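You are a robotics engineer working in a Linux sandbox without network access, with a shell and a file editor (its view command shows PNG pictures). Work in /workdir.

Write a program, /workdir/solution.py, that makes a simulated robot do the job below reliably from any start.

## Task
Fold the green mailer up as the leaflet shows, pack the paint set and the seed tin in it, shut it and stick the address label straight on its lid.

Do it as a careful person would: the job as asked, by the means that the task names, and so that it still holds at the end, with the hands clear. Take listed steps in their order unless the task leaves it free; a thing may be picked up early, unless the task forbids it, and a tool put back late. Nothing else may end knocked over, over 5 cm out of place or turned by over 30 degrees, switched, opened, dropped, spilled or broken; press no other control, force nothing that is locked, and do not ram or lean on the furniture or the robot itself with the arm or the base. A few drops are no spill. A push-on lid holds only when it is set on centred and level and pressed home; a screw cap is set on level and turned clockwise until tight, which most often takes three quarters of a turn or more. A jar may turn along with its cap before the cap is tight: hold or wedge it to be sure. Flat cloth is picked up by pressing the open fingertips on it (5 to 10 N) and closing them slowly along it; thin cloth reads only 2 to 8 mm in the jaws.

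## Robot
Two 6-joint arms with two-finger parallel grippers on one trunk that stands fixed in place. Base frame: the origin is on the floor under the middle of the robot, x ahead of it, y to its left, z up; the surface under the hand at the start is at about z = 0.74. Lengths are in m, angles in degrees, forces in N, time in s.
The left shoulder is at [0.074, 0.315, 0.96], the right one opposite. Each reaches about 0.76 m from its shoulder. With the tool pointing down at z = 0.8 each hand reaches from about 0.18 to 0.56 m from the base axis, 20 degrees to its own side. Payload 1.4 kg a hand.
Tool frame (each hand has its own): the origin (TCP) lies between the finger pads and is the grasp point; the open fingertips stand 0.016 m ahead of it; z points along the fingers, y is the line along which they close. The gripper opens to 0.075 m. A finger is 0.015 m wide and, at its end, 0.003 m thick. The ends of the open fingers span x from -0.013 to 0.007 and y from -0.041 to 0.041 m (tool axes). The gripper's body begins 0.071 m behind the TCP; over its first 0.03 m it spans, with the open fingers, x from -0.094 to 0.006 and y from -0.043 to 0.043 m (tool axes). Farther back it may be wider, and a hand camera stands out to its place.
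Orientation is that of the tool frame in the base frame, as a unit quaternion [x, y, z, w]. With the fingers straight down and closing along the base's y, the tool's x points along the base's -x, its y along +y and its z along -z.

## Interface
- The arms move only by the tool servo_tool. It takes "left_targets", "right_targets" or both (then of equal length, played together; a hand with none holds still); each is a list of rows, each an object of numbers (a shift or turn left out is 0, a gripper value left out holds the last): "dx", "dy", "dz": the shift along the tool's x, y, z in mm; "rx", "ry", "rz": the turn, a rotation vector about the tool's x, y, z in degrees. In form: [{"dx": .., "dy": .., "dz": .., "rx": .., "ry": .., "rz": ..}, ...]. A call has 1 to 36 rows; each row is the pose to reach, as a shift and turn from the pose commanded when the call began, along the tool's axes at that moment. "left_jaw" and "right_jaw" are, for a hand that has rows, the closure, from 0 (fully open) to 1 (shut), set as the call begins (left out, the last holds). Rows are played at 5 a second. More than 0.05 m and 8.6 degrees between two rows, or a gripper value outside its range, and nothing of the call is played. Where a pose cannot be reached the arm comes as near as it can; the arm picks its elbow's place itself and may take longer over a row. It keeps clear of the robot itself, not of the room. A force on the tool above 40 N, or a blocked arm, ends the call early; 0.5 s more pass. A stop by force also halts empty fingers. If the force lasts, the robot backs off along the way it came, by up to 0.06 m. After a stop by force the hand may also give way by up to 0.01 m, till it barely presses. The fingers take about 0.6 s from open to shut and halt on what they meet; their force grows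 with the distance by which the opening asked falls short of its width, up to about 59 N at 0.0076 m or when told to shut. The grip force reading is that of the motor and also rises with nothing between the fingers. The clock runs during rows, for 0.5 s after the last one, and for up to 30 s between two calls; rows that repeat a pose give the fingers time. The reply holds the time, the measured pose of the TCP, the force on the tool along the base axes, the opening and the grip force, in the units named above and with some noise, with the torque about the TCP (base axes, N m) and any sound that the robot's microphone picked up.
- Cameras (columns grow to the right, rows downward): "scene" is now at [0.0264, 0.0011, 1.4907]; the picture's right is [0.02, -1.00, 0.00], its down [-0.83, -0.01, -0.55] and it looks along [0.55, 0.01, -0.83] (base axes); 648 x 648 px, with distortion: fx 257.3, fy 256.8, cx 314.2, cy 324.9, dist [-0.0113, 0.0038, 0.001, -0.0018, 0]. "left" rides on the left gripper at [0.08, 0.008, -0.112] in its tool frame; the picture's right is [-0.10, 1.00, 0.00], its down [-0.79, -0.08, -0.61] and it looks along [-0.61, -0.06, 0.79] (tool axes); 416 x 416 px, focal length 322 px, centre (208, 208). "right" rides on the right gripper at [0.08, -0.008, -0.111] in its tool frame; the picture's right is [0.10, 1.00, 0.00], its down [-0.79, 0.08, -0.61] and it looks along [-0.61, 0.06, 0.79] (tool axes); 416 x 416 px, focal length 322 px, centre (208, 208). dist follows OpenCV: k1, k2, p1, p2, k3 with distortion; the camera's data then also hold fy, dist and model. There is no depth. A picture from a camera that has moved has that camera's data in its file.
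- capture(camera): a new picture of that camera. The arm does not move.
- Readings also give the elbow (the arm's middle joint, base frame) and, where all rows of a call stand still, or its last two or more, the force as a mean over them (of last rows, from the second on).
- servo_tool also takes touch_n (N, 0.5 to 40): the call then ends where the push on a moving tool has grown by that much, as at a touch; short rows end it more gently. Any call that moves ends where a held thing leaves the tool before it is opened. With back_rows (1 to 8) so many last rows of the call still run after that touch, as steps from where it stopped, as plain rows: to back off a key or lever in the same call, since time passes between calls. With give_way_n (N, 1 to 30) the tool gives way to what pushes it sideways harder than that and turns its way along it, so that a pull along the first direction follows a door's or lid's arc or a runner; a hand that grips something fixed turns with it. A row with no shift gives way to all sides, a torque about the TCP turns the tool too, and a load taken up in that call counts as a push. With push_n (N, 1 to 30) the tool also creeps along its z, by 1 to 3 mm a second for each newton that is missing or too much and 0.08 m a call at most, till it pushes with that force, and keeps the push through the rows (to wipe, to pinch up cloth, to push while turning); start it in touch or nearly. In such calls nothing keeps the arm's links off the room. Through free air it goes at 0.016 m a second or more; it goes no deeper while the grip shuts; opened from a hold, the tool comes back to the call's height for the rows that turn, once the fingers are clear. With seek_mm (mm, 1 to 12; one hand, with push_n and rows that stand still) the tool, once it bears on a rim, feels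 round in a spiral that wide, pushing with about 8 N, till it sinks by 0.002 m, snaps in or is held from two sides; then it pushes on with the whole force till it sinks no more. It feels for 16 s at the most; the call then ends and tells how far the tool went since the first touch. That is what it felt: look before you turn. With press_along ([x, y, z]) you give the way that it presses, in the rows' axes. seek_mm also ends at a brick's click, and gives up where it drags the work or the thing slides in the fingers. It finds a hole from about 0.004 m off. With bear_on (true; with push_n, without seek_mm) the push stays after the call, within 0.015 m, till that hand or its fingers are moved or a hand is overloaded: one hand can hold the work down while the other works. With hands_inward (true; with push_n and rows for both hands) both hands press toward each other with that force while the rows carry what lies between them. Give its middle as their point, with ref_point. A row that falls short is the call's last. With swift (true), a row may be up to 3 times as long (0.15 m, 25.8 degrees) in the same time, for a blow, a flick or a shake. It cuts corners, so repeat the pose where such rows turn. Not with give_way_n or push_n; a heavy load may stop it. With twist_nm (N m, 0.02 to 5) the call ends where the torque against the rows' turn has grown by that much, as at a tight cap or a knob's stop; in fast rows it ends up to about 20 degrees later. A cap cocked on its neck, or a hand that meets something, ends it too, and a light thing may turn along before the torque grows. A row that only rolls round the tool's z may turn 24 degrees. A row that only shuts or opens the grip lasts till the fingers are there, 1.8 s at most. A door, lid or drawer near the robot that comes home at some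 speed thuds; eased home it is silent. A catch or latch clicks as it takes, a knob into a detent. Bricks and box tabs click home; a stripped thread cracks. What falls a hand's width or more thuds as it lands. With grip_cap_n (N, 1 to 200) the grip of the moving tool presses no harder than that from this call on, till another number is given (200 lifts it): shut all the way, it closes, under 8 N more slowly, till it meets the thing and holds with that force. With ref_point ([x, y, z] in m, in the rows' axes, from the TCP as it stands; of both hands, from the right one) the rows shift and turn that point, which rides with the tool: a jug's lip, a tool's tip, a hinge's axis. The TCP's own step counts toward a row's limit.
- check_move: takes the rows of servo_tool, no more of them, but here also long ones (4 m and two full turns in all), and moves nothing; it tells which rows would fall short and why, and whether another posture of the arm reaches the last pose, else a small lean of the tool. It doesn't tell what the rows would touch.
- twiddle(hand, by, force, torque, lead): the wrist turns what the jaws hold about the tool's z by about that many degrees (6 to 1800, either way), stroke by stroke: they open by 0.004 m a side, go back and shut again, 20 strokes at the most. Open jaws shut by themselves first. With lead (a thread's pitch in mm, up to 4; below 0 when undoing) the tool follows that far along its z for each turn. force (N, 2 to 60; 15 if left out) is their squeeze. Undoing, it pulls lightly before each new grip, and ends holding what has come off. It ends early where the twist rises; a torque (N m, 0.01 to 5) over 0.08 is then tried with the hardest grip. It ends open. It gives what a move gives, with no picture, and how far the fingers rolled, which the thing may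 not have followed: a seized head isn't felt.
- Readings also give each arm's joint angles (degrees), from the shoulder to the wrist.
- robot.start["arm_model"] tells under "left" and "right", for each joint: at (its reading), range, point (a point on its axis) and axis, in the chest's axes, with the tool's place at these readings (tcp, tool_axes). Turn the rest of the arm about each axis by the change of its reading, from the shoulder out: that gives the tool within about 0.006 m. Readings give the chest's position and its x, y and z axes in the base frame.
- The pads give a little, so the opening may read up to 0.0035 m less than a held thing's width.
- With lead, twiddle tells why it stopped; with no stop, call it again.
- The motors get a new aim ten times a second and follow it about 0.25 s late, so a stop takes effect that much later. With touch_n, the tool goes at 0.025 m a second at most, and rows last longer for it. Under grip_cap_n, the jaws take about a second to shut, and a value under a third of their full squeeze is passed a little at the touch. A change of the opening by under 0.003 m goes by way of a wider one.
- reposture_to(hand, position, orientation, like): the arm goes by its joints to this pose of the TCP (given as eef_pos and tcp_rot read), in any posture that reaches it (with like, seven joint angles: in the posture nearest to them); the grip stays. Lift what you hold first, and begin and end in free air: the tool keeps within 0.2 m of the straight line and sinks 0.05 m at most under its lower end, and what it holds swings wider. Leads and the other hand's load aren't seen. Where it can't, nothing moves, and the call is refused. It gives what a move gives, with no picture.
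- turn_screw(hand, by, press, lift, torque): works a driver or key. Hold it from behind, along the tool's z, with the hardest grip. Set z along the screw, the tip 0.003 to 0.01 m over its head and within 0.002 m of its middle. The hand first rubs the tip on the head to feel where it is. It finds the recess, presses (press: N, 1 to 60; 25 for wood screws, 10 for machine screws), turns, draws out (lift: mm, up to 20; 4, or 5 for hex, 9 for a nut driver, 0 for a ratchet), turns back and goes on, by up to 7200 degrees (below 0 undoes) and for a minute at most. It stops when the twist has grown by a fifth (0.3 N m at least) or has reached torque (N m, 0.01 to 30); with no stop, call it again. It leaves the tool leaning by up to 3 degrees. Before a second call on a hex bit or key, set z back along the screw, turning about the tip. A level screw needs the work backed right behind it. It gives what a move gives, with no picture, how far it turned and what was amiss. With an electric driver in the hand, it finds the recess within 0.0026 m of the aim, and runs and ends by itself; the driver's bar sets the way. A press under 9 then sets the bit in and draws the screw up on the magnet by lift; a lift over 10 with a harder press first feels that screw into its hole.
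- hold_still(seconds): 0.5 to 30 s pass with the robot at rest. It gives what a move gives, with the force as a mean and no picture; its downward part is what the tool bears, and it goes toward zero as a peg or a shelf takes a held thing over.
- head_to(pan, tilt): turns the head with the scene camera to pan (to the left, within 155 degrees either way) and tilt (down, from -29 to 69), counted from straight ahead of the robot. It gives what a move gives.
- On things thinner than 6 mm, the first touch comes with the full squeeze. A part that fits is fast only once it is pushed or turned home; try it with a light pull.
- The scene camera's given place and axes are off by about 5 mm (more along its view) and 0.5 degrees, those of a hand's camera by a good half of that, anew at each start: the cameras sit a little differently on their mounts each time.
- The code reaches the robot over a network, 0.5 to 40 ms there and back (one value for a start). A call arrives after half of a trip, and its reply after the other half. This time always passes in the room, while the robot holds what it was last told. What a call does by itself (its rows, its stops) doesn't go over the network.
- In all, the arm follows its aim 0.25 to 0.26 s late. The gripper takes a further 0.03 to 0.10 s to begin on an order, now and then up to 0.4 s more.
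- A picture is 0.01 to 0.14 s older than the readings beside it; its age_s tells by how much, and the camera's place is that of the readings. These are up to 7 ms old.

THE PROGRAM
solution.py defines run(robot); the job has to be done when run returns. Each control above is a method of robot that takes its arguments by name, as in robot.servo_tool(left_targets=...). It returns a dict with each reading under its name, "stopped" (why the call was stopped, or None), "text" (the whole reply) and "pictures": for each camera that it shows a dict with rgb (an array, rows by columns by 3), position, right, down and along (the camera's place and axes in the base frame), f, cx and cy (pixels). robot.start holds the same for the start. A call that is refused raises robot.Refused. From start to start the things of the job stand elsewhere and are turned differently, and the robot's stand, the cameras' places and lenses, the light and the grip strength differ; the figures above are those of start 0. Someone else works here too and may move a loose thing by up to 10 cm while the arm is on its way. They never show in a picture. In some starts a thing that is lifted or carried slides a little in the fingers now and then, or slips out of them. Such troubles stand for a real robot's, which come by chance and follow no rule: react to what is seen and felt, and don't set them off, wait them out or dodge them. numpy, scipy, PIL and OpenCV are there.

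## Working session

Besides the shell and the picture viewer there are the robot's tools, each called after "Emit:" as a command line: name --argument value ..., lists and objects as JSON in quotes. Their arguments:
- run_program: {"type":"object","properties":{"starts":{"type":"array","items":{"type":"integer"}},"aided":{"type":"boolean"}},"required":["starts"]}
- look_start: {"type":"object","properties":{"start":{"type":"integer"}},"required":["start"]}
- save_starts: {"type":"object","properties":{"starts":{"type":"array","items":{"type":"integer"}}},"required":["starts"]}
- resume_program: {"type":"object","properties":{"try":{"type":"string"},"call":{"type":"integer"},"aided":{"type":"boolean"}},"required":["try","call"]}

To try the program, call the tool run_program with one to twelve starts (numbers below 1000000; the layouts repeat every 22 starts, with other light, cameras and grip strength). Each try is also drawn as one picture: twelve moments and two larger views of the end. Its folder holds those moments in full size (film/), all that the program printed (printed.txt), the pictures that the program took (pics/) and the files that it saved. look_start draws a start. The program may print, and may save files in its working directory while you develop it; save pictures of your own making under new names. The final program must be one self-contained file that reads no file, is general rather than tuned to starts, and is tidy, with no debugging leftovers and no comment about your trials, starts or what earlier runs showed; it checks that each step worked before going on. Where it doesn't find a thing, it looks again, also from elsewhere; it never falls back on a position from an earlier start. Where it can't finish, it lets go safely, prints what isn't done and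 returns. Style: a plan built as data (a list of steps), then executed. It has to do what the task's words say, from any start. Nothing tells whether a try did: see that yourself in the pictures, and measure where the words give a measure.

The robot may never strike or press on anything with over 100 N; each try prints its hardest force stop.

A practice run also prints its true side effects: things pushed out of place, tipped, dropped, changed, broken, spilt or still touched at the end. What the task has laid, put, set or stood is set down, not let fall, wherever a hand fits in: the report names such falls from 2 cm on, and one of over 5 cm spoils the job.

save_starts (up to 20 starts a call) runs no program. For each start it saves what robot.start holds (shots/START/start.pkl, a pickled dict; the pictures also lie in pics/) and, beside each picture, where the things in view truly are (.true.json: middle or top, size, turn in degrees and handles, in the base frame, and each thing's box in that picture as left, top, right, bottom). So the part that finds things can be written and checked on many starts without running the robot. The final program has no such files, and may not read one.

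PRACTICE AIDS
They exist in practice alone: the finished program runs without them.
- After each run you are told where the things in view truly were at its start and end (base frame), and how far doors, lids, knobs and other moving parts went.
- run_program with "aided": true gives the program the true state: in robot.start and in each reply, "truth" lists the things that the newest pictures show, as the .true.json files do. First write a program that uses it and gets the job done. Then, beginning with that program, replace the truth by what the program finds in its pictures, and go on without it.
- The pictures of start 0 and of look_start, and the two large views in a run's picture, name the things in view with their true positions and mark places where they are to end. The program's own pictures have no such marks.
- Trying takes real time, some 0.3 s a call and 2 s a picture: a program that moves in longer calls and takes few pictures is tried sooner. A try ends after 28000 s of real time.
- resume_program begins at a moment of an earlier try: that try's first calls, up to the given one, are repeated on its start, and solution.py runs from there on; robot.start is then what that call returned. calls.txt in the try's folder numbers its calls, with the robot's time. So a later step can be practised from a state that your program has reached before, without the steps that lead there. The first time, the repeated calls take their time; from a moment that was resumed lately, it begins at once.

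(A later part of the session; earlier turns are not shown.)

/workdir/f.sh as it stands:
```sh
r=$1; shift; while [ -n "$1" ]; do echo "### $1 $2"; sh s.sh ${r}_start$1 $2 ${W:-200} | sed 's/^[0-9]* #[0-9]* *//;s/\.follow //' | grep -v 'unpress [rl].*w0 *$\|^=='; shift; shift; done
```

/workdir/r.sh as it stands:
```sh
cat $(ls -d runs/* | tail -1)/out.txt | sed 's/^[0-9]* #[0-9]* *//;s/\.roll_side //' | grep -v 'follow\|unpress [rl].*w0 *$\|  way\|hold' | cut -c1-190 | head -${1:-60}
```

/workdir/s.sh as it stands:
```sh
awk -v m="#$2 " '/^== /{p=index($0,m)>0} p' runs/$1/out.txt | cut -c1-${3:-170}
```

```bash
cd /workdir && W=170 sh f.sh 087 14 1276 20 1225 2 1537 | sed 's/\.tuck_flap //;s/ w0//g'; grep -n "tuck_flap left" runs/087_start{9,18}/out.txt
```

```text
### 14 1276
l[-4,-66,156] e[0,0,-2] F[-0.1,-0.5,0.3] r[-10,64,48] e[0,0,-1] F[0.0,0.1,0.2] 
l[-5,-65,138] e[-1,0,-2] F[-0.0,0.3,-0.4] r[-10,63,48] e[0,-1,-1] F[0.1,-0.5,0.1] lid=46 tuck=48
l[-7,-66,118] e[-3,2,0] F[0.7,1.3,-0.3] r[-10,58,49] e[0,-6,0] F[-0.2,-1.0,-0.5] x=428 lid=56 tuck=53
l[-7,-61,114] e[-3,2,2] F[0.5,2.9,-1.6] r[-10,57,48] e[0,-7,-1] F[-0.3,-1.8,-0.4] tuck=60
l[-7,-56,108] e[-3,1,2] F[0.9,4.6,-2.1] r[-10,58,48] e[0,-6,-1] F[-0.4,-2.2,-0.5] lid=58 tuck=75
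l[-7,-53,103] e[-3,0,3] F[0.9,5.3,-2.3] r[-9,62,48] e[1,-2,-1] F[-0.8,-2.3,-0.6] x=433 lid=60 tuck=78
l[-7,-53,93] e[-3,-1,1] F[1.2,6.2,-2.7] r[-10,64,49] e[0,0,0] F[-0.4,-2.8,-0.6] lid=65 tuck=85
l[-6,-54,83] e[-2,-2,1] F[0.6,5.5,-2.2] r[-10,64,48] e[0,0,-1] F[-0.3,-3.0,-0.5] x=435 lid=70 tuck=83
l[-7,-56,74] e[-3,-2,1] F[0.3,5.3,-2.4] r[-10,64,48] e[0,0,-1] F[-0.3,-3.0,-0.5] lid=74 tuck=80
l[-7,-58,64] e[-3,-2,-2] F[0.2,4.4,-1.7] r[-10,65,49] e[0,1,-1] F[-0.3,-2.9,-0.4] lid=80 tuck=76
l[-6,-60,57] e[-2,-2,-2] F[0.6,4.4,-1.7] r[-9,65,48] e[1,1,-1] F[-0.4,-2.4,-0.5] lid=84 tuck=68
l[-5,-62,60] e[-1,-1,1] F[0.0,0.5,-0.9] r[-8,69,51] e[2,5,2] F[-0.7,-0.3,-0.8] x=437 tuck=54
l[-4,-81,71] e[0,0,1] F[0.1,0.3,-0.6] r[-8,69,51] e[2,5,2] F[-0.8,-0.3,-0.7] lid=73 tuck=52
.unpress r[-7,65,107] e[3,1,-2] F[-0.0,-0.6,0.1] tuck=54
  seen x=439 lid=50 tuck=97 | tuck+49
  seen tuck=50 |
  FAILED
### 20 1225
l[-3,-72,146] e[1,1,-3] F[-0.2,-1.1,0.9] r[-10,64,48] e[0,0,-1] F[0.5,-0.2,0.5] 
l[-5,-71,128] e[-1,-1,-3] F[-0.2,-0.0,0.0] r[-9,62,48] e[1,-1,-1] F[-0.3,-0.3,0.0] lid=52 tuck=50
l[-6,-66,118] e[-2,2,-1] F[-0.2,0.4,-0.6] r[-10,61,49] e[0,-3,0] F[0.1,-1.5,0.0] lid=57 tuck=54
l[-6,-60,114] e[-2,3,1] F[0.3,2.3,-1.5] r[-10,58,48] e[0,-5,-1] F[-0.1,-2.1,0.0] x=381 lid=61
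l[-5,-56,109] e[-1,1,3] F[0.5,4.5,-2.3] r[-10,58,48] e[0,-5,-1] F[0.1,-2.6,0.1] lid=66 tuck=52
l[-5,-53,106] e[-1,1,5] F[1.3,5.8,-3.7] r[-10,59,47] e[0,-5,-2] F[0.1,-2.6,0.0] lid=70 tuck=47
l[-5,-53,94] e[-1,0,1] F[0.7,4.9,-2.8] r[-10,62,48] e[0,-1,-1] F[-0.2,-2.9,0.0] lid=77
l[-5,-55,84] e[-1,0,0] F[0.5,4.4,-2.2] r[-10,62,48] e[0,-1,-2] F[-0.2,-2.8,0.0] lid=82
l[-5,-55,75] e[-1,1,1] F[0.1,3.4,-1.9] r[-10,62,48] e[0,-1,-2] F[-0.2,-2.8,0.0] lid=86
l[-5,-54,76] e[-1,5,9] F[3.4,7.2,-6.7] r[-10,64,48] e[0,0,-2] F[0.2,-3.1,0.2] tuck=41
l[-1,-52,75] e[3,8,15] F[2.8,5.9,-8.0] r[-9,67,48] e[1,4,-1] F[-0.2,-3.1,0.2] tuck=38
l[2,-54,75] e[6,6,15] F[2.4,3.0,-6.3] r[-8,69,48] e[2,5,-1] F[-0.1,-0.8,0.1] 
l[-2,-81,76] e[2,2,5] F[0.5,0.7,-2.0] r[-9,69,49] e[1,6,0] F[-0.3,-0.8,-0.1] x=389 y=-40 yaw=-94 lid=77 tuck=43
.unpress r[-7,67,108] e[3,4,-1] F[-0.6,-0.5,-0.2] lid=75 tuck=48
  seen x=388 y=-40 lid=53 tuck=97 | tuck+50
  seen tuck=47 |
  FAILED
### 2 1537
l[-4,-76,135] e[0,0,-1] F[-0.8,-1.7,1.4] r[-11,63,49] e[-1,0,0] F[0.0,0.2,-0.1] x=431 yaw=-97 lid=50 tuck=59
l[-6,-72,115] e[-2,-1,-4] F[-0.1,0.2,-0.2] r[-10,61,48] e[0,-3,-1] F[0.3,-0.6,0.0] lid=52 tuck=65
l[-6,-66,117] e[-2,2,-2] F[-0.4,-0.2,0.5] r[-10,59,48] e[0,-4,-1] F[0.1,-1.4,0.1] x=428 tuck=69
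l[-7,-60,113] e[-3,3,0] F[-1.0,0.1,0.8] r[-10,58,48] e[0,-6,-1] F[-0.0,-2.2,0.1] tuck=81
l[-7,-54,106] e[-2,3,0] F[-0.6,1.1,0.4] r[-10,58,47] e[0,-6,-2] F[-0.1,-2.5,0.1] tuck=96
l[-7,-50,101] e[-3,2,1] F[0.5,3.5,-1.2] r[-10,58,47] e[0,-6,-2] F[-0.1,-2.4,0.0] tuck=107
l[-7,-49,93] e[-2,1,1] F[0.6,3.8,-1.7] r[-10,58,47] e[0,-6,-2] F[-0.2,-2.4,0.0] lid=57 tuck=114
l[-6,-52,84] e[-2,1,0] F[0.2,3.2,-1.4] r[-10,58,47] e[0,-6,-2] F[-0.2,-2.4,0.0] lid=62
l[-6,-54,74] e[-2,1,0] F[0.2,3.0,-0.9] r[-10,58,47] e[0,-6,-2] F[-0.2,-2.4,0.0] lid=68 tuck=111
l[-7,-56,66] e[-2,1,0] F[0.1,2.5,-0.7] r[-10,59,48] e[0,-5,-1] F[0.1,-2.5,0.2] lid=72 tuck=108
l[-6,-58,58] e[-2,1,-1] F[-0.1,1.8,-1.2] r[-10,60,48] e[0,-4,-1] F[-0.3,-2.0,0.2] lid=76 tuck=102
l[-6,-62,58] e[-2,-1,-2] F[-0.3,-1.2,0.9] r[-9,66,50] e[1,2,1] F[-0.3,-0.1,-0.3] 
l[-4,-84,72] e[0,1,1] F[-0.2,-0.3,0.2] r[-11,66,51] e[-1,2,2] F[-0.2,-0.2,-0.3] 
  seen lid=76 tuck=97 |
runs/087_start9/out.txt:552:== 2347s #1704 tuck_flap left 
runs/087_start18/out.txt:466:== 2046s #1410 tuck_flap left 
```

```bash
cd /workdir && for s in 17 14 20; do echo "### $s"; awk '/== .*fold_flap/{p=1} /== .*tuck_flap/{exit} p' runs/087_start$s/out.txt | sed 's/^[0-9]* #[0-9]* *//;s/ w0//g' | grep -v 'follow.*lid=[1-6][0-9]$' | cut -c1-190; done; for d in runs/087*; do awk '/== .*fold_flap/{p=1} /== .*lower_lid/{exit} p' $d/out.txt | grep -o 'lid=[-0-9]*\|tuck=[0-9]*\|yaw=[-0-9]*' | tr '\n' ' '; echo; done | grep .
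```

```text
### 17
== 1822s #1211 fold_flap left 
  strain 1.1 
.press r[68,-13,63] e[3,-3,-4] F[-0.1,0.2,-12.4] lid=-1 Rw=93
.fold_flap l[-37,60,209] e[0,-1,-2] F[-0.7,-1.4,0.2] w30 Lw=91 Rt=95
.fold_flap l[-37,20,177] e[0,-4,0] F[0.6,1.0,-0.2] w2 lid=3 tuck=80
.wait l[-37,20,177] e[0,-4,0] F[0.5,1.0,-0.2] w2 r[68,-13,63] e[2,-3,-4] F[0.2,0.2,-12.1] 
.fold_flap l[-37,24,193] e[0,-2,-1] F[0.8,1.6,0.7] w2 tuck=53
.fold_flap l[-79,13,201] e[0,0,-2] F[-0.5,-1.4,-1.2] w20 tuck=47
.unpress r[64,-11,92] e[-1,-1,1] F[0.9,-0.1,0.6] 
  seen lid=4 tuck=46 |
== 1878s #1248 lower_lid left 
  strain 0.8 
While trying to lower the lid: the left hand cannot reach
  at perform lower_lid travel
.let_go l[-167,-80,232] e[0,0,-2] F[-0.2,-0.3,0.1] w35 
.let_go r[226,-8,203] e[2,-1,1] F[-2.7,1.2,-0.8] w15 
  seen x=445 y=-24 yaw=-119 B=82 lid=37 tuck=5 Lw=79 Rw=124 | x+21 y-11 yaw-18 tuck-42 Lw-12 Rw+31
### 14
== 1707s #1188 fold_flap left 
  strain 0.3 
.press r[66,-6,64] e[3,-2,-3] F[-0.9,0.4,-13.0] lid=0 Rw=81
.fold_flap l[-48,75,210] e[0,-1,2] F[0.2,0.1,-0.2] w30 Lw=88
.fold_flap l[-49,52,183] e[-1,-1,1] F[1.3,1.4,-0.5] w2 lid=-5 tuck=81
.wait l[-47,51,183] e[1,-2,1] F[1.3,1.7,-0.8] w2 r[65,-6,64] e[2,-2,-3] F[-0.1,0.1,-12.6] 
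.fold_flap l[-48,48,196] e[0,0,1] F[1.3,1.4,-0.8] w2 lid=1 tuck=54
.fold_flap l[-87,30,210] e[0,-1,1] F[-0.2,-0.2,-0.3] w20 tuck=47
.unpress r[63,-3,92] e[-1,0,1] F[0.0,0.3,-0.2] 
  seen B=79 lid=14 tuck=132 | tuck+85
== 1773s #1229 lower_lid left 
  strain 0.1 
.follow l[-18,65,176] e[-2,2,3] F[0.7,-0.4,-5.6] w20 x=432 B=87 lid=7
.follow l[-18,-13,139] e[-3,-17,-14] F[-0.6,1.4,-3.3] w20 lid=48 Rw=88
.follow l[-18,-15,139] e[-2,-7,-3] F[-0.2,0.8,-3.1] w20 
.follow l[-16,-38,102] e[0,-4,-1] F[-0.2,0.5,-2.0] w20 lid=71
.wait l[-16,-38,102] e[0,-4,-1] F[-0.1,0.5,-2.1] w20 r[182,-53,235] e[1,0,0] F[-1.0,0.3,-0.3] 
.lower_lid l[-16,4,178] e[0,0,0] F[0.1,0.2,-0.1] w20 lid=44
  seen B=92 lid=44 tuck=48 Rw=90 |
### 20
== 1651s #1137 fold_flap left 
  strain 0.4 
.press r[66,-12,64] e[1,-2,-3] F[0.9,-0.1,-11.9] lid=-2 Rw=95
.fold_flap l[-37,80,207] e[1,-1,-1] F[-0.3,-0.0,-0.1] w30 Lw=90
.fold_flap l[-38,52,183] e[0,-1,1] F[1.3,1.7,-0.2] w2 lid=-5 tuck=81
.wait l[-37,51,183] e[1,-2,1] F[1.0,1.4,-0.6] w2 r[66,-12,64] e[1,-2,-3] F[0.9,0.1,-11.7] x=386
.fold_flap l[-39,49,195] e[-1,1,0] F[0.8,0.9,-0.7] w2 lid=0 tuck=56
.fold_flap l[-78,32,210] e[-1,1,1] F[0.9,0.6,-0.6] w20 tuck=47
.unpress r[64,-10,93] e[-1,0,1] F[0.6,0.0,0.3] 
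  seen lid=-0 tuck=48 |
== 1715s #1178 lower_lid left 
  strain 0.3 
.follow l[-18,82,179] e[-2,10,5] F[0.8,-0.6,-6.2] w20 x=384
.follow l[-17,-42,92] e[-1,2,-1] F[0.1,-0.1,-1.5] w20 lid=79
.wait l[-17,-42,91] e[-1,1,-2] F[0.0,-0.1,-1.3] w20 r[214,-37,204] e[2,1,-1] F[-1.5,0.8,-0.2] Lt=93
.lower_lid l[-16,0,179] e[0,1,-1] F[-0.2,-0.2,0.1] w20 lid=49
  seen B=91 lid=49 |
lid=0 lid=-5 tuck=81 lid=1 tuck=54 tuck=47 lid=14 tuck=132 
lid=-1 lid=3 tuck=80 tuck=53 tuck=47 lid=4 tuck=46 
lid=-2 lid=5 tuck=85 lid=3 tuck=57 tuck=50 lid=3 tuck=49 
lid=-2 tuck=84 lid=0 tuck=57 tuck=49 tuck=49 
lid=-2 lid=-5 tuck=81 lid=0 tuck=56 tuck=47 lid=-0 tuck=48 
lid=-1 lid=-6 tuck=84 lid=-0 tuck=57 tuck=48 tuck=51 
lid=-2 lid=-4 tuck=80 lid=1 tuck=55 tuck=47 lid=0 tuck=170 
lid=-2 yaw=-100 yaw=-91 yaw=-90 lid=-5 tuck=82 lid=1 tuck=56 tuck=47 lid=9 tuck=44 
```

```bash
cd /workdir && cat src/b_sight.py
```

```text
# ---------------------------------------------------------------------------------------- sight

def grown(mask, pixels):
    disc = cv2.getStructuringElement(cv2.MORPH_ELLIPSE, (2 * abs(pixels) + 1,) * 2)
    return (cv2.dilate if pixels > 0 else cv2.erode)(mask.astype(np.uint8), disc) > 0


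def blurred(image, pixels):
    return cv2.GaussianBlur(image.astype(np.float32), (0, 0), pixels)


def sample(image, pixels, beyond=0):
    return map_coordinates(image, [pixels[..., 1], pixels[..., 0]], order=1, cval=beyond, output=float)


def given_pose(picture):
    pose = shift(picture['position'])
    pose[:3, :3] = Rotation.from_matrix(
        np.column_stack([picture['right'], picture['down'], picture['along']])).as_matrix()
    return pose


class View:
    """A picture, the best known pose of its camera, and which of its pixels show green card or an arm."""

    def __init__(self, picture, pose, balls=()):
        self.lens, self.pose = picture, pose
        self.rgb = blurred(picture['rgb'], 0.7)
        self.shape = self.rgb.shape[:2]
        red, green, blue = np.moveaxis(self.rgb, -1, 0)
        total = red + green + blue + 40
        self.tint, self.light = green - red, green
        self.green = (self.tint > 0.055 * total) & (green - blue > 0.015 * total)
        near_arm = np.zeros(self.shape, np.uint8)
        for centres, radii in balls:
            depths = apply(inverse(pose), centres)[:, 2]
            for pixel, radius, depth in zip(self.project(centres), radii, depths):
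                if depth > 0.04 and np.abs(pixel).max() < 2000:
                    cv2.circle(near_arm, tuple(map(int, pixel)), int((radius + 0.022) / depth * picture['f']), 1, -1)
        warm = red - blue > 0.06 * total
        self.hidden = grown(grown((near_arm > 0) & ~self.green & ~(warm & (red > 75)), -2), 4).astype(np.float32)
        self.body = blurred(grown(grown(self.green, 3), -3), 2)

    @cached_property
    def edges(self):
        """For eight directions, how clear an edge of the card (0 to 1) lies near each pixel."""
        slopes = [np.gradient(self.tint) / (np.abs(blurred(self.tint, 2)) + 25), np.gradient(1.3 * np.log(self.light + 20))]
        maps = []
        for c, s in zip(*cos_sin(np.arange(8) * 22.5)):
            clear = np.max([np.abs(c * dx + s * dy) - np.abs(c * dy - s * dx) for dy, dx in slopes], 0)
            clear = np.clip(clear / 0.12 - 0.15, 0, 1) * grown(self.green, 2)
            maps.append(blurred(cv2.dilate(clear, np.ones((3, 3))), 1.2))
        return np.array(maps)

    @cached_property
    def votes(self):
        """For each pixel, 1 for card, -1 against it, 0 where an arm hides it."""
        return (2 * self.body - 1) * (1 - self.hidden)

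    def project(self, points, pose=None):
        local = apply(inverse(self.pose if pose is None else pose), points)
        x, y = np.moveaxis(np.clip(local[..., :2] / np.maximum(local[..., 2:], 1e-3), -50, 50), -1, 0)
        if 'dist' in self.lens:
            k1, k2, p1, p2, k3 = self.lens['dist']
            r = np.minimum(x * x + y * y, 4)
            gain = 1 + r * (k1 + r * (k2 + r * k3))
            x, y = (x * gain + 2 * p1 * x * y + p2 * (r + 2 * x * x),
                    y * gain + 2 * p2 * x * y + p1 * (r + 2 * y * y))
        f = self.lens['f']
        return np.stack([f * x + self.lens['cx'], self.lens.get('fy', f) * y + self.lens['cy']], -1)


def make_rims():
    """Points along all panels' outlines: the panel's number, the place and outward normal in its
    frame, and the panel across the crease there (-1 at a cut edge)."""
    names, flat, rows = list(PANELS), Mailer().frames(), []
    for number, (name, panel) in enumerate(PANELS.items()):
        kin = [n for n in names if n == panel.parent or PANELS[n].parent == name]
        for a, b in zip(panel.outline, np.roll(panel.outline, -1, 0)):
            count = int(np.linalg.norm(b - a) / (5 * MM))
            normal = np.cross(unit(b - a), (0, 0, 1))
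            for point in a + np.outer((np.arange(count) + 0.5) / max(count, 1), b - a):
                beyond = apply(flat[name], point + normal * 0.5 * MM)
                across = [names.index(n) for n in kin if outside(n, apply(inverse(flat[n]), beyond)) < 0]
                x, y = abs(beyond[0]) / MM, beyond[1] / MM
                if not (x < 14 and y < -115) and not (x > 225 and 16 < abs(y) < 43):    # notch and tabs
                    rows.append((number, point, normal, across[0] if across else -1))
    return [np.array(column) for column in zip(*rows)]


RIM_PANEL, RIM_POINT, RIM_NORMAL, RIM_ACROSS = make_rims()
SIDES = np.array([panel.sides for panel in PANELS.values()], np.float32)
CORNERS = np.array([np.vstack([panel.outline] + [panel.outline[-1]] * (8 - len(panel.outline))) for panel in PANELS.values()])


def placed(frames, panels, local):
    return np.einsum('nij,nj->ni', frames[panels, :3, :3], local) + frames[panels, :3, 3]


def visible_rims(view, frames, every=1):
    """The rims that should show in a view: panel, place in it, pixel, outward direction in the
    picture, and whether more of the mailer lies behind."""
    eye, into = view.pose[:3, 3], inverse(frames)
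    eyes = apply(into, eye)
    facing = np.sign(eyes[:, 2])
    chosen = np.flatnonzero(((RIM_ACROSS < 0) | (facing[RIM_PANEL] != facing[RIM_ACROSS]))
                            & (np.arange(len(RIM_PANEL)) % every == 0))
    panels, normals = RIM_PANEL[chosen], RIM_NORMAL[chosen]
    local = RIM_POINT[chosen] + np.outer(facing[panels], (0, 0, CARD / 2 * MM))
    points, past = placed(frames, panels, local), placed(frames, panels, local + 3 * MM * normals)

    def crossings(ends):
        ways = into[:, :3, :3] @ (ends - eye).T
        share = -eyes[:, 2:] / (ways[:, 2] + 1e-12)
        beyond = (SIDES[..., :3] @ (eyes[..., None] + ways * share[:, None]).astype(np.float32) - SIDES[..., 3:]).max(1)
        return share * ((beyond < 1.5 * MM) & (np.arange(len(frames))[:, None] != panels))

    share = crossings(points)
    covered, backed = ((share > 0) & (share < 1)).any(0), (crossings(past) > 0.98).any(0)
    slant = np.abs((unit(eye - points) * frames[panels, :3, 2]).sum(1))
    pixels, ahead, aside = view.project([points, placed(frames, panels, local + np.cross((0, 0, MM), normals)), past])
    outward = unit((ahead - pixels)[:, ::-1] * (1, -1))
    outward *= np.sign(((aside - pixels) * outward).sum(1))[:, None]
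    keep = ~covered & (slant > 0.03) & (sample(view.hidden, pixels, 1) < 0.1) & ((points - eye) @ view.pose[:3, 2] > 0.03)
    return panels[keep], local[keep], pixels[keep], outward[keep], backed[keep]


def edge_strengths(view, pixels, outward, backed, reach):
    """How much the picture looks like a panel's rim, at offsets along each outward direction."""
    coarse = reach > 10
    offsets = np.arange(-reach - 2, reach + 2.1, 1.0 if coarse else 0.5)
    line = pixels[:, None] + offsets[:, None] * outward[:, None]
    step = outward[:, None] * (2 if coarse else 0.8)
    if coarse:
        aside = step[..., ::-1] * (1, -1)
        strength = (sample(view.body, line - step) - sample(view.body, line + step)
                    - 1.5 * np.abs(sample(view.body, line - aside) - sample(view.body, line + aside)))
        strength *= ~backed[:, None]
    else:
        inner, outer = sample(view.tint, line - step), sample(view.tint, line + step)
        strength = np.minimum((inner - outer) / (np.abs(inner) + 25), 1)
        inner, outer = sample(view.light, line - step), sample(view.light, line + step)
        shade = 1.5 * np.abs(inner - outer) / (np.maximum(inner, outer) + 20)
        green = view.green.astype(np.float32)
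        strength = np.maximum(strength, np.minimum(shade, 0.5) * backed[:, None] * sample(green, line + 2 * step))
        strength *= sample(green, line - 2 * step)
    return offsets, np.maximum(strength, 0) * (sample(view.hidden, line + 2 * step, 1) < 0.1)


def find_rims(view, frames, reach):
    """Rims found within `reach` pixels of where they should be: panel, place, pixel found, direction."""
    panels, local, pixels, outward, backed = visible_rims(view, frames)
    offsets, strength = edge_strengths(view, pixels, outward, backed, reach)
    best = offsets[(strength * np.exp(-0.5 * (offsets / reach) ** 2)).argmax(1)]
    peak = strength ** 2 * (np.abs(offsets - best[:, None]) <= 1.5)
    offset = (peak * offsets).sum(1) / (peak.sum(1) + 1e-9)
    found = peak.max(1) > 0.15 ** 2
    return panels[found], local[found], (pixels + offset[:, None] * outward)[found], outward[found]


def fit_rims(views, model, spread, reaches, start=None):
    """Finds the numbers for which model(numbers) = (camera poses, mailer) best matches the views.
    Gives them and how many rim points of each view agree."""
    spread = np.asarray(spread, float)
    numbers = np.zeros(len(spread)) if start is None else np.array(start, float)

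    def state(values):
        poses, mailer = model(values)
        return poses, mailer.stack()

    def misses(values):
        poses, frames = state(values)
        return [((view.project(placed(frames, panels, local), pose) - pixels) * outward).sum(1)
                for view, pose, (panels, local, pixels, outward) in zip(views, poses, rims)]

    for reach in reaches:
        poses, frames = state(numbers)
        for view, pose in zip(views, poses):
            view.pose = pose
        rims = [find_rims(view, frames, reach) for view in views]
        miss = np.concatenate(misses(numbers))
        slope = np.array([np.concatenate(misses(numbers + nudge)) - miss for nudge in np.diag(spread / 1000)]).T * 1000
        change, noise = np.zeros(len(spread)), max(reach / 5, 0.6)
        for tolerance in noise * np.array([6, 3, 2, 1, 1, 1]):
            weight = 0.15 / noise ** 2 / (1 + ((miss + slope @ change) / tolerance) ** 2)
            change = -np.linalg.solve((slope.T * weight) @ slope + np.eye(len(spread)),
                                      (slope.T * weight) @ miss + numbers / spread)
        numbers = numbers + change * spread
    for view, pose in zip(views, state(numbers)[0]):
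        view.pose = pose
    return numbers, np.array([(np.abs(miss) < 2).sum() for miss in misses(numbers)])


def likeness(views, mailer, edges=True):
    """How well the mailer's outline and rims match the views, in cm of rim or cm2 of card."""
    frames, total = mailer.stack(), 0
    for view in views:
        filled = np.zeros(view.shape, np.uint8)
        for corners in np.round(view.project(apply(frames, CORNERS)) * 8).astype(np.int32):
            cv2.fillConvexPoly(filled, corners, 1, shift=3)
        pixel = np.linalg.norm(view.pose[:3, 3] - frames[0, :3, 3]) / view.lens['f'] * 100
        total += cv2.mean(view.votes, filled)[0] * cv2.countNonZero(filled) * pixel ** 2
        if edges:
            _, _, pixels, outward, _ = visible_rims(view, frames, 2)
            direction = np.round(np.degrees(np.arctan2(outward[:, 1], outward[:, 0])) / 22.5).astype(int) % 8
            columns, rows = np.round(pixels).astype(int).T
            total += (view.edges[direction, rows, columns] - 0.35).sum()
    return total


def fit_mailer(views, expected, creases):
    """The mailer's place and the angles of these creases as the views show them."""
    keys, given = ['x', 'y', 'yaw', *creases], [view.pose for view in views]

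    def slid(mailer):
        best = likeness(views, mailer, False)
        for step in (32, 16, 8, 4, 2):
            last = None
            while last is not mailer:
                last = mailer
                for key, size in (('x', 1), ('x', -1), ('y', 1), ('y', -1), ('yaw', 0.4), ('yaw', -0.4)):
                    tried = mailer.changed({key: mailer[key] + size * step})
                    if (score := likeness(views, tried, False)) > best + 0.5:
                        best, mailer = score, tried
        return mailer

    def swung(mailer, name):
        def score(angle):
            return likeness(views, mailer.changed({name: angle})) - 0.02 * abs(angle - expected[name])

        angle = max([mailer[name], *range(0, 185 if 'inner' in name else 121, 8)], key=score)
        return mailer.changed({name: max(angle + np.arange(-4, 5, 2), key=score)})

    def refined(mailer):
        def model(numbers):
            errors = numbers[len(keys):].reshape(-1, 2, 3)
            return ([pose @ rigid(move * MM, rotation) for pose, (move, rotation) in zip(given, errors)],
                    mailer.changed({key: mailer[key] + n for key, n in zip(keys, numbers)}))

        spread = [20, 20, 10] + [10] * len(creases)
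        for view in views:
            spread += [0.2] * 3 + [0.02] * 3 if view.joints is None else [2] * 3 + [0.5] * 3
        return model(fit_rims(views, model, spread, (6, 4, 3, 2))[0])[1]

    mailer = expected
    for _ in range(3):
        before, mailer = mailer, slid(mailer)
        for name in creases:
            mailer = swung(mailer, name)
        mailer = refined(mailer)
        if max(abs(mailer[key] - before[key]) for key in keys) < 6:
            break
    return mailer
```

```bash
cd /workdir && W=150 sh f.sh 087 11 693 13 772 6 682 | sed 's/\.roll_side //;s/\.squeeze_side/sq/' | grep -v 'unpress\|stop\|seen' | awk '/^sq/{n++; if(n>3)next} /^###/{n=0} 1'
```

```text
### 11 693
  strain 0.8 
r[78,1,66] e[1,-4,0] F[-1.5,1.0,-6.8] w59 B=76 Rbe=90
l[-88,1,77] e[9,2,12] F[-0.0,-0.5,0.0] w46 Lfe=89 Lbe=89 Lo=87 Lt=18 Li=57
l[-80,1,70] e[0,3,5] F[4.6,0.5,-3.3] w40 Lfe=107 Lbe=101 Lo=93 Lt=24 Li=71
r[78,0,60] e[1,0,1] F[-1.4,0.3,-8.5] w36 y=-40 Lfe=100 Lbe=95 Lo=91 Li=72 Rfe=94 Rbe=93
l[-76,-1,62] e[4,0,4] F[2.8,0.4,-5.1] w35 y=-43 Lfe=90 Lbe=90 Lt=34 Li=100 Rfe=97 Rbe=95
r[79,0,54] e[3,0,-5] F[-0.2,-0.3,-6.7] w16 Li=103 Lw=24
l[-76,-2,57] e[5,-1,3] F[2.4,1.1,-6.4] w28 Lt=42 Li=125
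l[-77,-1,53] e[6,0,3] F[2.0,0.8,-5.5] w22 Lt=41 Li=143
l[-78,0,49] e[7,1,3] F[1.3,-0.0,-3.2] w19 Lt=39 Li=156
.wait l[-77,0,49] e[8,1,3] F[1.3,0.0,-3.2] w19 r[79,0,54] e[3,0,-5] F[-0.2,-0.2,-6.7] w16 F=88 B=87
l[-76,0,41] e[7,2,4] F[0.7,-0.2,-2.6] w23 Lt=34
l[-74,1,29] e[7,2,3] F[0.4,-0.1,-1.8] w28 
sq l[-83,2,27] e[0,1,1] F[0.3,-0.3,-2.5] w8 y=-45 Lt=56 Li=179 Rfe=99 Rbe=97
sq l[-83,1,25] e[0,1,0] F[-0.1,-0.6,-7.2] w9 Lt=60
sq l[-82,3,26] e[0,2,0] F[0.0,-1.1,-1.4] w8 
  FAILED
### 13 772
  strain 0.7 
r[84,-5,63] e[1,-6,1] F[-0.7,0.9,-6.6] w58 B=84 Rbe=88 Ri=14
l[-88,2,75] e[10,4,10] F[-2.5,-2.9,2.0] w44 Lbe=89 Lo=89 Lt=20 Li=56 Lw=20
l[-79,2,69] e[2,3,4] F[3.0,-1.0,-0.9] w42 Lfe=97 Lbe=102 Lo=91 Lt=27 Li=75 Rfe=71 Rbe=90
r[84,-3,59] e[0,-2,3] F[-1.0,0.6,-8.9] w41 x=404 y=4 Lfe=92 Lbe=93 Lt=29 Li=78 Rfe=75 Rbe=93
l[-76,1,62] e[4,2,4] F[2.1,0.1,-4.7] w32 y=1 Lbe=90 Lt=40 Li=103 Lw=15 Rbe=91
r[87,-1,53] e[3,1,-4] F[-0.1,-0.5,-7.0] w20 Lfe=90
l[-75,0,58] e[6,1,4] F[1.5,0.3,-5.3] w28 Lt=49 Li=123 Lw=16
l[-76,0,54] e[7,1,4] F[1.1,-0.2,-4.4] w23 Lt=53 Li=142
l[-77,1,51] e[8,2,4] F[0.8,-0.6,-2.9] w19 Li=154
.wait l[-77,1,51] e[8,2,4] F[0.8,-0.7,-2.8] w19 r[87,-1,53] e[3,1,-4] F[-0.2,-0.5,-7.0] w19 F=84 B=89
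l[-75,2,41] e[8,3,3] F[0.8,-0.4,-2.0] w23 Lt=50 Li=156
l[-73,2,32] e[8,3,5] F[0.1,0.2,-2.4] w28 Lt=48
sq l[-83,1,25] e[-2,0,-2] F[0.3,-0.1,-1.5] w8 Lt=56 Li=179
sq l[-83,0,24] e[-1,-2,-1] F[0.3,0.8,-8.3] w9 Lt=60
sq l[-84,2,25] e[-2,1,-2] F[0.0,-1.4,-0.2] w8 
  FAILED
### 6 682
  strain 0.7 
r[79,1,66] e[1,-2,0] F[-0.7,0.4,-6.2] w58 Rfe=94 Rbe=86 Ri=22
l[-89,1,78] e[9,3,13] F[0.5,-0.1,-0.5] w45 Lbe=88 Lo=86 Lt=24 Li=60
l[-79,1,68] e[1,2,4] F[3.5,-0.4,-1.8] w40 Lfe=107 Lbe=101 Lo=93 Lt=30 Li=74
r[78,0,61] e[0,0,2] F[-0.3,0.1,-7.9] w39 Lfe=101 Lbe=93 Lo=91 Li=76 Rfe=99 Rbe=89
l[-77,0,63] e[4,1,4] F[2.6,0.3,-4.7] w33 y=-39 Lfe=94 Lbe=92 Lt=44 Li=100 Rfe=100 Rbe=91
r[80,0,54] e[2,0,-6] F[0.4,-0.0,-6.0] w16 Lfe=90 Lbe=90 Lw=23 Rfe=99
l[-77,-1,58] e[4,1,4] F[2.6,1.5,-6.8] w28 Lt=57 Li=119 Lw=25
l[-78,0,54] e[6,1,4] F[1.8,0.4,-5.2] w23 Lt=68 Li=139
l[-79,0,52] e[6,2,5] F[2.4,2.0,-6.1] w19 Lt=74 Li=153
.wait l[-78,0,51] e[7,1,4] F[2.4,1.5,-5.5] w19 r[80,0,54] e[2,0,-5] F[0.8,-0.4,-5.9] w16 F=91 B=87
l[-77,1,42] e[6,2,5] F[1.5,1.3,-4.4] w25 Lo=88 Lt=76
l[-76,1,30] e[5,3,3] F[0.8,0.2,-1.6] w27 Lo=90 Lt=78 Li=158
sq l[-82,3,29] e[3,1,3] F[0.1,0.9,-3.6] w8 y=-43 Lt=70 Li=180 Rfe=105 Rbe=94
sq l[-82,1,28] e[3,0,3] F[0.2,2.2,-10.1] w9 
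sq l[-82,3,30] e[2,2,3] F[0.1,0.8,-3.7] w8 
  FAILED
```

```bash
cd /workdir && cat > rz.sh <<'E'
# rz.sh run side starts : last follow lines of first raise
for s in $3; do echo "### $s $(awk "/== .*raise_side $2/{p=1} /== .*roll_side $2/{exit} p" runs/$1_start$s/out.txt | grep '^raise_side strain' | head -2 | tail -1| sed 's/.*push//')"; awk "/== .*raise_side $2/{p++} /== .*roll_side $2/{exit} p==1" runs/$1_start$s/out.txt | grep 'follow' | tail -${4:-5} | sed 's/^[0-9]* #[0-9]* *//;s/\.follow //;s/ w0//g;s/ [LR][fb]e=[0-9]*//g;s/ Lw=[0-9]*//' | tr '\n' ';' ; echo; done
E
sh rz.sh 087 left "11 13 6 5 8 2 3 9 14 17 18 20"
```

```text
### 11  [lean50@-180 cam@-90] [lean60@-167 cam@-76] [lean60@-154 cam@-62] [lean50@-150 cam@-50]
l[-93,0,90] e[3,0,9] F[1.3,0.6,-2.3] Lo=79 Lt=9;l[-77,-1,87] e[7,-1,4] F[0.6,-0.7,-3.4] Lo=90 Li=55;l[-74,-2,82] e[2,-2,0] F[1.6,-0.2,-3.9] Lt=14 Li=66;l[-67,-1,76] e[-1,-1,-2] F[1.8,0.3,-4.7] Lo=93 Lt=21 Li=81;l[-60,2,74] e[-2,2,2] F[0.6,0.1,-4.2] Lt=31 Li=92;
### 13  [lean50@-135 cam@-65] [lean70@-158 cam@-70] [lean70@-146 cam@-63] [lean60@-141 cam@-64]
l[-91,-1,91] e[5,-1,10] F[-0.1,-1.1,-4.2] Lo=78 Li=58;l[-79,-1,88] e[6,-1,5] F[-0.4,-1.5,-4.2] Lo=85 Lt=13 Li=63;l[-73,-2,82] e[3,-2,-1] F[0.2,-0.8,-4.1] Lo=91 Lt=15 Li=70;l[-68,-3,76] e[-1,-3,-4] F[1.5,0.4,-3.4] Lo=93 Lt=27 Li=87;l[-59,1,73] e[0,1,1] F[0.9,0.8,-2.8] Lt=35 Li=93;
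### 6  [lean50@-150 cam@-70] [lean70@-158 cam@-65] [lean60@-154 cam@-62] [lean50@-150 cam@-50]
l[-93,0,90] e[4,0,10] F[1.1,0.3,-3.0] Lo=78 Li=56;l[-79,-2,87] e[6,-2,4] F[1.1,-0.4,-4.3] Lo=88 Lt=12 Li=58;l[-73,-2,81] e[3,-2,-1] F[1.6,-0.4,-4.9] Lo=91 Lt=15 Li=71;l[-67,-2,75] e[-1,-2,-3] F[1.7,0.4,-4.8] Lo=94 Lt=26 Li=84;l[-61,0,72] e[-3,0,0] F[1.3,0.6,-3.9] Lt=39 Li=97;
### 5  [lean40@-180 cam@-90] [lean60@-167 cam@-68] [lean50@-165 cam@-65]
l[-94,2,86] e[1,2,6] F[1.4,0.3,-1.7] Lo=83 Li=41;l[-81,0,83] e[3,0,1] F[2.2,-0.6,-3.0] Lo=93 Li=43;l[-75,-1,79] e[0,-1,-3] F[2.9,-0.1,-4.6] F=77 B=74 Lo=96 Lt=16 Li=56;l[-70,-1,75] e[-4,-1,-3] F[2.7,0.5,-5.8] F=75 B=72 Lo=98 Lt=25 Li=66;l[-64,0,72] e[-6,0,0] F[2.8,1.6,-6.2] F=73 Lo=102 Lt=32 Li=72;
### 8  [lean60@-167 cam@-84] [lean60@-167 cam@-76] [lean50@-150 cam@-60] [lean40@-144 cam@-59]
l[-92,-2,85] e[3,-1,4] F[0.5,-0.3,-1.4] Lo=86 Li=31;l[-84,-4,82] e[1,-4,-1] F[2.3,-0.2,-2.3] Lo=93 Lt=8 Li=35;l[-77,-4,78] e[-1,-4,-4] F[3.5,0.3,-4.2] Lo=95 Lt=17 Li=53;l[-72,-4,72] e[-6,-4,-6] F[3.6,1.0,-5.5] Lt=46 Li=81;l[-61,-5,67] e[-2,-5,-3] F[-0.3,0.3,-3.6] Lo=91 Lt=60 Li=97;
### 2  [lean50@-180 cam@-90] [lean60@-167 cam@-68] [lean50@-150 cam@-50]
l[-94,-2,84] e[2,-2,4] F[1.3,0.1,-1.8] Lo=87 Li=31;l[-84,-3,81] e[0,-3,-1] F[4.1,0.6,-3.5] Lo=93 Lt=9 Li=37;l[-78,-4,77] e[-2,-4,-5] F[6.0,0.8,-6.4] Lo=95 Lt=21 Li=57;l[-72,-3,72] e[-6,-3,-6] F[5.6,1.3,-9.6] F=78 Lo=98 Lt=39 Li=70;l[-66,-2,68] e[-8,-2,-4] F[6.0,2.5,-12.5] F=76 Lo=99 Lt=56 Li=88;
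### 3  [lean50@-150 cam@-70] [lean70@-158 cam@-65] [lean50@-150 cam@-60] [lean40@-144 cam@-59]
l[-92,-2,83] e[5,-2,2] F[1.7,0.1,-1.7] Lo=90 Li=26;l[-84,-3,81] e[1,-3,-2] F[3.5,0.4,-3.2] Lo=94 Lt=10 Li=35;l[-78,-3,77] e[-2,-3,-5] F[4.7,0.4,-6.0] F=77 B=72 Lo=97 Lt=17 Li=48;l[-70,-3,71] e[-4,-3,-7] F[2.4,0.2,-6.7] F=74 B=70 Lo=100 Lt=45 Li=76;l[-61,-3,68] e[-2,-3,-3] F[-0.4,-0.0,-5.4] F=71 B=68 Lo=98 Lt=56 Li=90;
### 9  [lean50@-150 cam@-70] [lean60@-154 cam@-54] [lean50@-150 cam@-50]
l[-92,0,89] e[4,0,8] F[1.5,0.6,-2.5] Lo=80;l[-79,-2,84] e[6,-2,1] F[2.0,-0.2,-3.6] Lo=91;l[-72,-2,79] e[3,-2,-3] F[2.1,-0.3,-5.1] Lo=94 Lt=15 Li=59;l[-69,-2,76] e[-3,-2,-2] F[2.5,0.3,-6.2] Lt=27 Li=72;l[-64,-2,68] e[-5,-2,-4] F[1.7,1.1,-5.5] Lt=57 Li=101;
### 14  [lean50@-180 cam@-90] [lean60@-167 cam@-76] [lean50@-150 cam@-50]
l[-93,0,85] e[3,0,4] F[1.0,0.2,-1.5] Lo=85 Lt=6 Li=33;l[-84,-2,82] e[1,-2,-1] F[2.7,0.0,-2.5] Lo=93 Lt=8 Li=34;l[-78,-3,77] e[-2,-3,-5] F[4.0,0.4,-5.0] Lo=94 Lt=18 Li=53;l[-73,-3,72] e[-7,-3,-7] F[5.1,1.3,-8.0] B=78 Lt=41 Li=69;l[-64,0,67] e[-5,0,-5] F[1.4,0.7,-7.7] F=76 B=76 Lo=97 Lt=63 Li=92;
### 17  [lean50@-180 cam@-90] [lean70@-169 cam@-77] [lean60@-154 cam@-62] [lean50@-150 cam@-60]
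l[-95,-1,84] e[0,-1,4] F[1.7,0.2,-2.3] Lo=86 Li=34;l[-85,-2,81] e[0,-2,-2] F[4.8,0.3,-4.0] Lo=94 Lt=10 Li=39;l[-77,-3,76] e[-1,-3,-6] F[4.6,0.2,-6.2] F=79 Lo=97 Lt=26 Li=62;l[-70,-2,71] e[-4,-2,-7] F[3.3,0.1,-8.0] F=76 B=70 Lo=99 Lt=44 Li=80;l[-63,0,68] e[-4,0,-3] F[1.1,0.4,-7.6] F=74 Lt=55 Li=94;
### 18  [lean50@-150 cam@-70] [lean60@-154 cam@-54] [lean50@-150 cam@-50]
l[-92,0,86] e[4,0,6] F[-0.5,-1.2,-1.8] Lo=86;l[-83,-1,85] e[2,-1,2] F[1.7,-0.7,-2.5] Lo=92;l[-75,-1,80] e[0,-1,-2] F[2.7,-0.8,-4.7] Lo=95 Lt=16 Li=59;l[-70,-1,77] e[-4,-1,-2] F[3.6,0.8,-6.5] B=75 Lo=97 Lt=28 Li=69;l[-63,0,70] e[-5,1,-2] F[1.2,0.0,-5.7] F=77 Lt=55 Li=95;
### 20  [lean50@-150 cam@-80] [lean70@-158 cam@-70] [lean70@-146 cam@-63] [lean60@-141 cam@-64]
l[-95,-1,84] e[1,-1,3] F[1.1,-0.0,-1.6] Lo=88 Lt=5 Li=30;l[-86,-1,82] e[-1,-1,-1] F[4.0,0.0,-3.2] Lo=93 Lt=11 Li=40;l[-76,-3,78] e[0,-3,-5] F[3.1,-0.3,-5.4] B=77 Lt=32 Li=69;l[-69,-5,68] e[-2,-5,-11] F[0.7,-0.6,-4.4] Lt=64 Li=101;l[-60,-3,68] e[-2,-3,-3] F[0.2,0.4,-2.2] Lo=92;
```

```bash
cd /workdir && W=150 sh f.sh 087 8 718 9 1170 | sed 's/\.roll_side //;s/\.squeeze_side/sq/' | grep -v 'stop\|seen' | awk '/^sq/{n++; if(n>3 && n<10)next} /^###/{n=0} 1'; awk '/== .*roll_side right/{p=1} /== .*locate/{exit} p' runs/087_start8/out.txt | sed 's/^[0-9]* #[0-9]* *//;s/\.roll_side //;s/\.squeeze_side/sq/' | grep 'Rt=\|Ri=\|sound\|==' | cut -c1-120
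```

```text
### 8 718
  strain 0.9 
r[80,0,65] e[1,-4,-1] F[-0.6,0.4,-6.5] w58 B=76 Rbe=91
l[-89,-1,76] e[8,1,10] F[0.0,-0.5,0.7] w45 Lbe=88 Lo=85 Lt=37 Li=57
l[-77,-4,65] e[3,-2,1] F[2.8,-0.0,-0.8] w40 Lfe=105 Lbe=101 Lo=93 Lt=48 Li=73 Rfe=90 Rbe=93
r[80,1,59] e[1,1,0] F[-0.5,-0.3,-8.1] w32 y=-20 F=88 Lfe=94 Lbe=91 Lo=90 Lt=49 Li=76 Rfe=93 Rbe=94
l[-76,-5,59] e[5,-4,1] F[2.1,0.7,-4.0] w33 y=-22 Lfe=91 Lt=69 Li=101
r[81,1,55] e[3,1,-4] F[0.1,-0.7,-6.7] w17 F=90
l[-76,-5,54] e[5,-4,0] F[1.3,0.8,-4.9] w27 Lt=88 Li=123
l[-77,-6,50] e[7,-4,0] F[1.8,1.6,-5.2] w23 Lt=99 Li=138
l[-78,-5,48] e[8,-3,1] F[1.9,2.4,-5.5] w19 Li=152
.wait l[-77,-5,48] e[8,-3,1] F[1.9,2.4,-5.4] w19 r[81,1,55] e[3,1,-4] F[0.3,-0.8,-6.6] w17 B=88 lid=1
l[-77,-2,40] e[6,0,3] F[1.5,2.0,-4.3] w22 Lfe=90 Lo=89 Lt=98 Li=155
l[-74,-1,28] e[6,0,2] F[0.8,1.1,-2.8] w26 Li=158
sq l[-81,0,30] e[2,1,4] F[0.3,1.6,-4.4] w9 y=-25 Lt=69 Li=180 Rfe=96 Rbe=98
sq l[-80,-2,28] e[3,0,3] F[0.1,2.3,-10.1] w9 
sq l[-82,1,30] e[1,2,4] F[0.2,1.1,-3.8] w9 
sq l[-80,-2,28] e[3,0,3] F[0.3,2.5,-10.2] w9 
sq l[-80,0,31] e[0,2,4] F[0.7,1.6,-2.4] w9 
.unpress l[-78,-2,99] e[2,0,2] F[-0.0,1.0,-1.1] w29 Lbe=86 Lo=51 Lt=55 Li=116
.unpress r[78,1,85] e[0,1,0] F[-0.0,0.0,-0.1] w18 F=84 B=83 Lbe=82 Rfe=87 Rbe=87
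  FAILED
### 9 1170
  strain 1.5 
.press l[-38,1,8] e[-3,1,0] F[0.9,0.2,-10.8] w0 y=55
r[89,1,75] e[-8,2,9] F[0.2,-0.4,0.8] w45 Rbe=89 Ro=85 Rt=47 Ri=54
r[79,0,65] e[-1,1,0] F[-2.4,-0.5,-0.7] w43 x=396 Rfe=90 Ro=90 Rt=62 Ri=72
r[80,0,58] e[-1,1,0] F[-1.5,-0.9,-2.8] w33 Rt=85 Ri=97
r[80,0,55] e[-1,1,1] F[-1.4,-0.5,-4.0] w28 Rt=99 Ri=115
r[81,1,53] e[-3,2,3] F[-1.7,-0.4,-4.5] w23 Ri=133
r[82,2,51] e[-3,3,4] F[-1.9,0.2,-4.1] w19 x=398 Ri=147
.wait l[-40,1,8] e[-5,1,0] F[1.4,0.3,-11.2] w0 r[81,1,51] e[-4,2,4] F[-1.9,0.1,-4.1] w19 
r[79,1,45] e[-4,2,8] F[-2.0,0.7,-5.5] w23 
r[78,0,32] e[-3,1,5] F[-1.2,0.8,-3.5] w27 Ri=155
sq r[84,1,33] e[-3,1,6] F[0.6,0.3,-3.8] w14 Rt=74 Ri=171
sq r[84,1,30] e[-2,1,5] F[0.1,0.8,-9.6] w15 
sq r[86,2,32] e[0,2,5] F[-0.2,0.3,-4.1] w9 x=400 F=86 B=86 Rt=68 Ri=180
sq r[87,1,30] e[0,1,6] F[-0.5,0.8,-10.4] w9 
sq r[86,2,31] e[-1,1,1] F[0.0,-0.1,-0.2] w9 
.unpress r[86,-2,100] e[0,-3,-1] F[0.3,0.4,0.3] w30 Rfe=87 Ro=52 Rt=55 Ri=116
.unpress l[-38,-6,29] e[-3,-6,-4] F[1.0,0.6,0.7] w0 Rbe=87
  FAILED
== 1426s #968 roll_side right 
r[91,0,72] e[-7,1,6] F[0.4,-0.6,0.4] w45 Ro=71 Rt=58 Ri=78
r[76,-9,56] e[-5,-7,-2] F[-1.1,0.6,-3.8] w33 Ro=88 Rt=85 Ri=110
r[76,-9,52] e[-5,-8,-2] F[-1.0,0.9,-4.8] w28 Rt=98 Ri=127
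r[77,-9,50] e[-7,-7,-1] F[-1.1,1.4,-5.0] w22 Ri=144
r[77,-7,46] e[-8,-5,-1] F[-0.7,0.9,-3.0] w19 Ri=155
r[75,-3,37] e[-8,-2,0] F[-0.2,0.4,-1.3] w26 Ri=153
r[73,-3,27] e[-8,-2,0] F[0.0,0.4,-1.2] w28 Ri=157
sq r[81,-3,29] e[-1,0,2] F[-0.0,0.8,-3.4] w9 Ro=90 Rt=69 Ri=180
.unpress r[83,-3,97] e[1,0,0] F[0.1,-0.0,-0.0] w30 Ri=179
  seen x=384 y=-16 Rfe=94 Rbe=94 Ro=90 Rt=80 Ri=181 | Rt+11
== 1530s #1071 seat_side right 
sq r[94,-8,19] e[4,-7,-7] F[0.6,-0.8,1.7] w8 y=-18 Ri=180
sq r[93,-10,17] e[4,-8,-8] F[0.4,-0.2,-4.6] w9 Rt=77
   sound 1561.3 heard: click, click
sq r[94,-12,17] e[5,-11,-8] F[0.1,0.8,-5.8] w10 x=382 Rt=80
  seen Ri=188 | Rfe+6 Rbe+5 Ri+9
== 1574s #1121 seat_side right RETRY
.press r[65,-10,62] e[1,-2,-2] F[0.5,-0.0,-12.3] w0 Rt=94
  seen Rfe=90 Rbe=90 Rt=90 Ri=180 |
```

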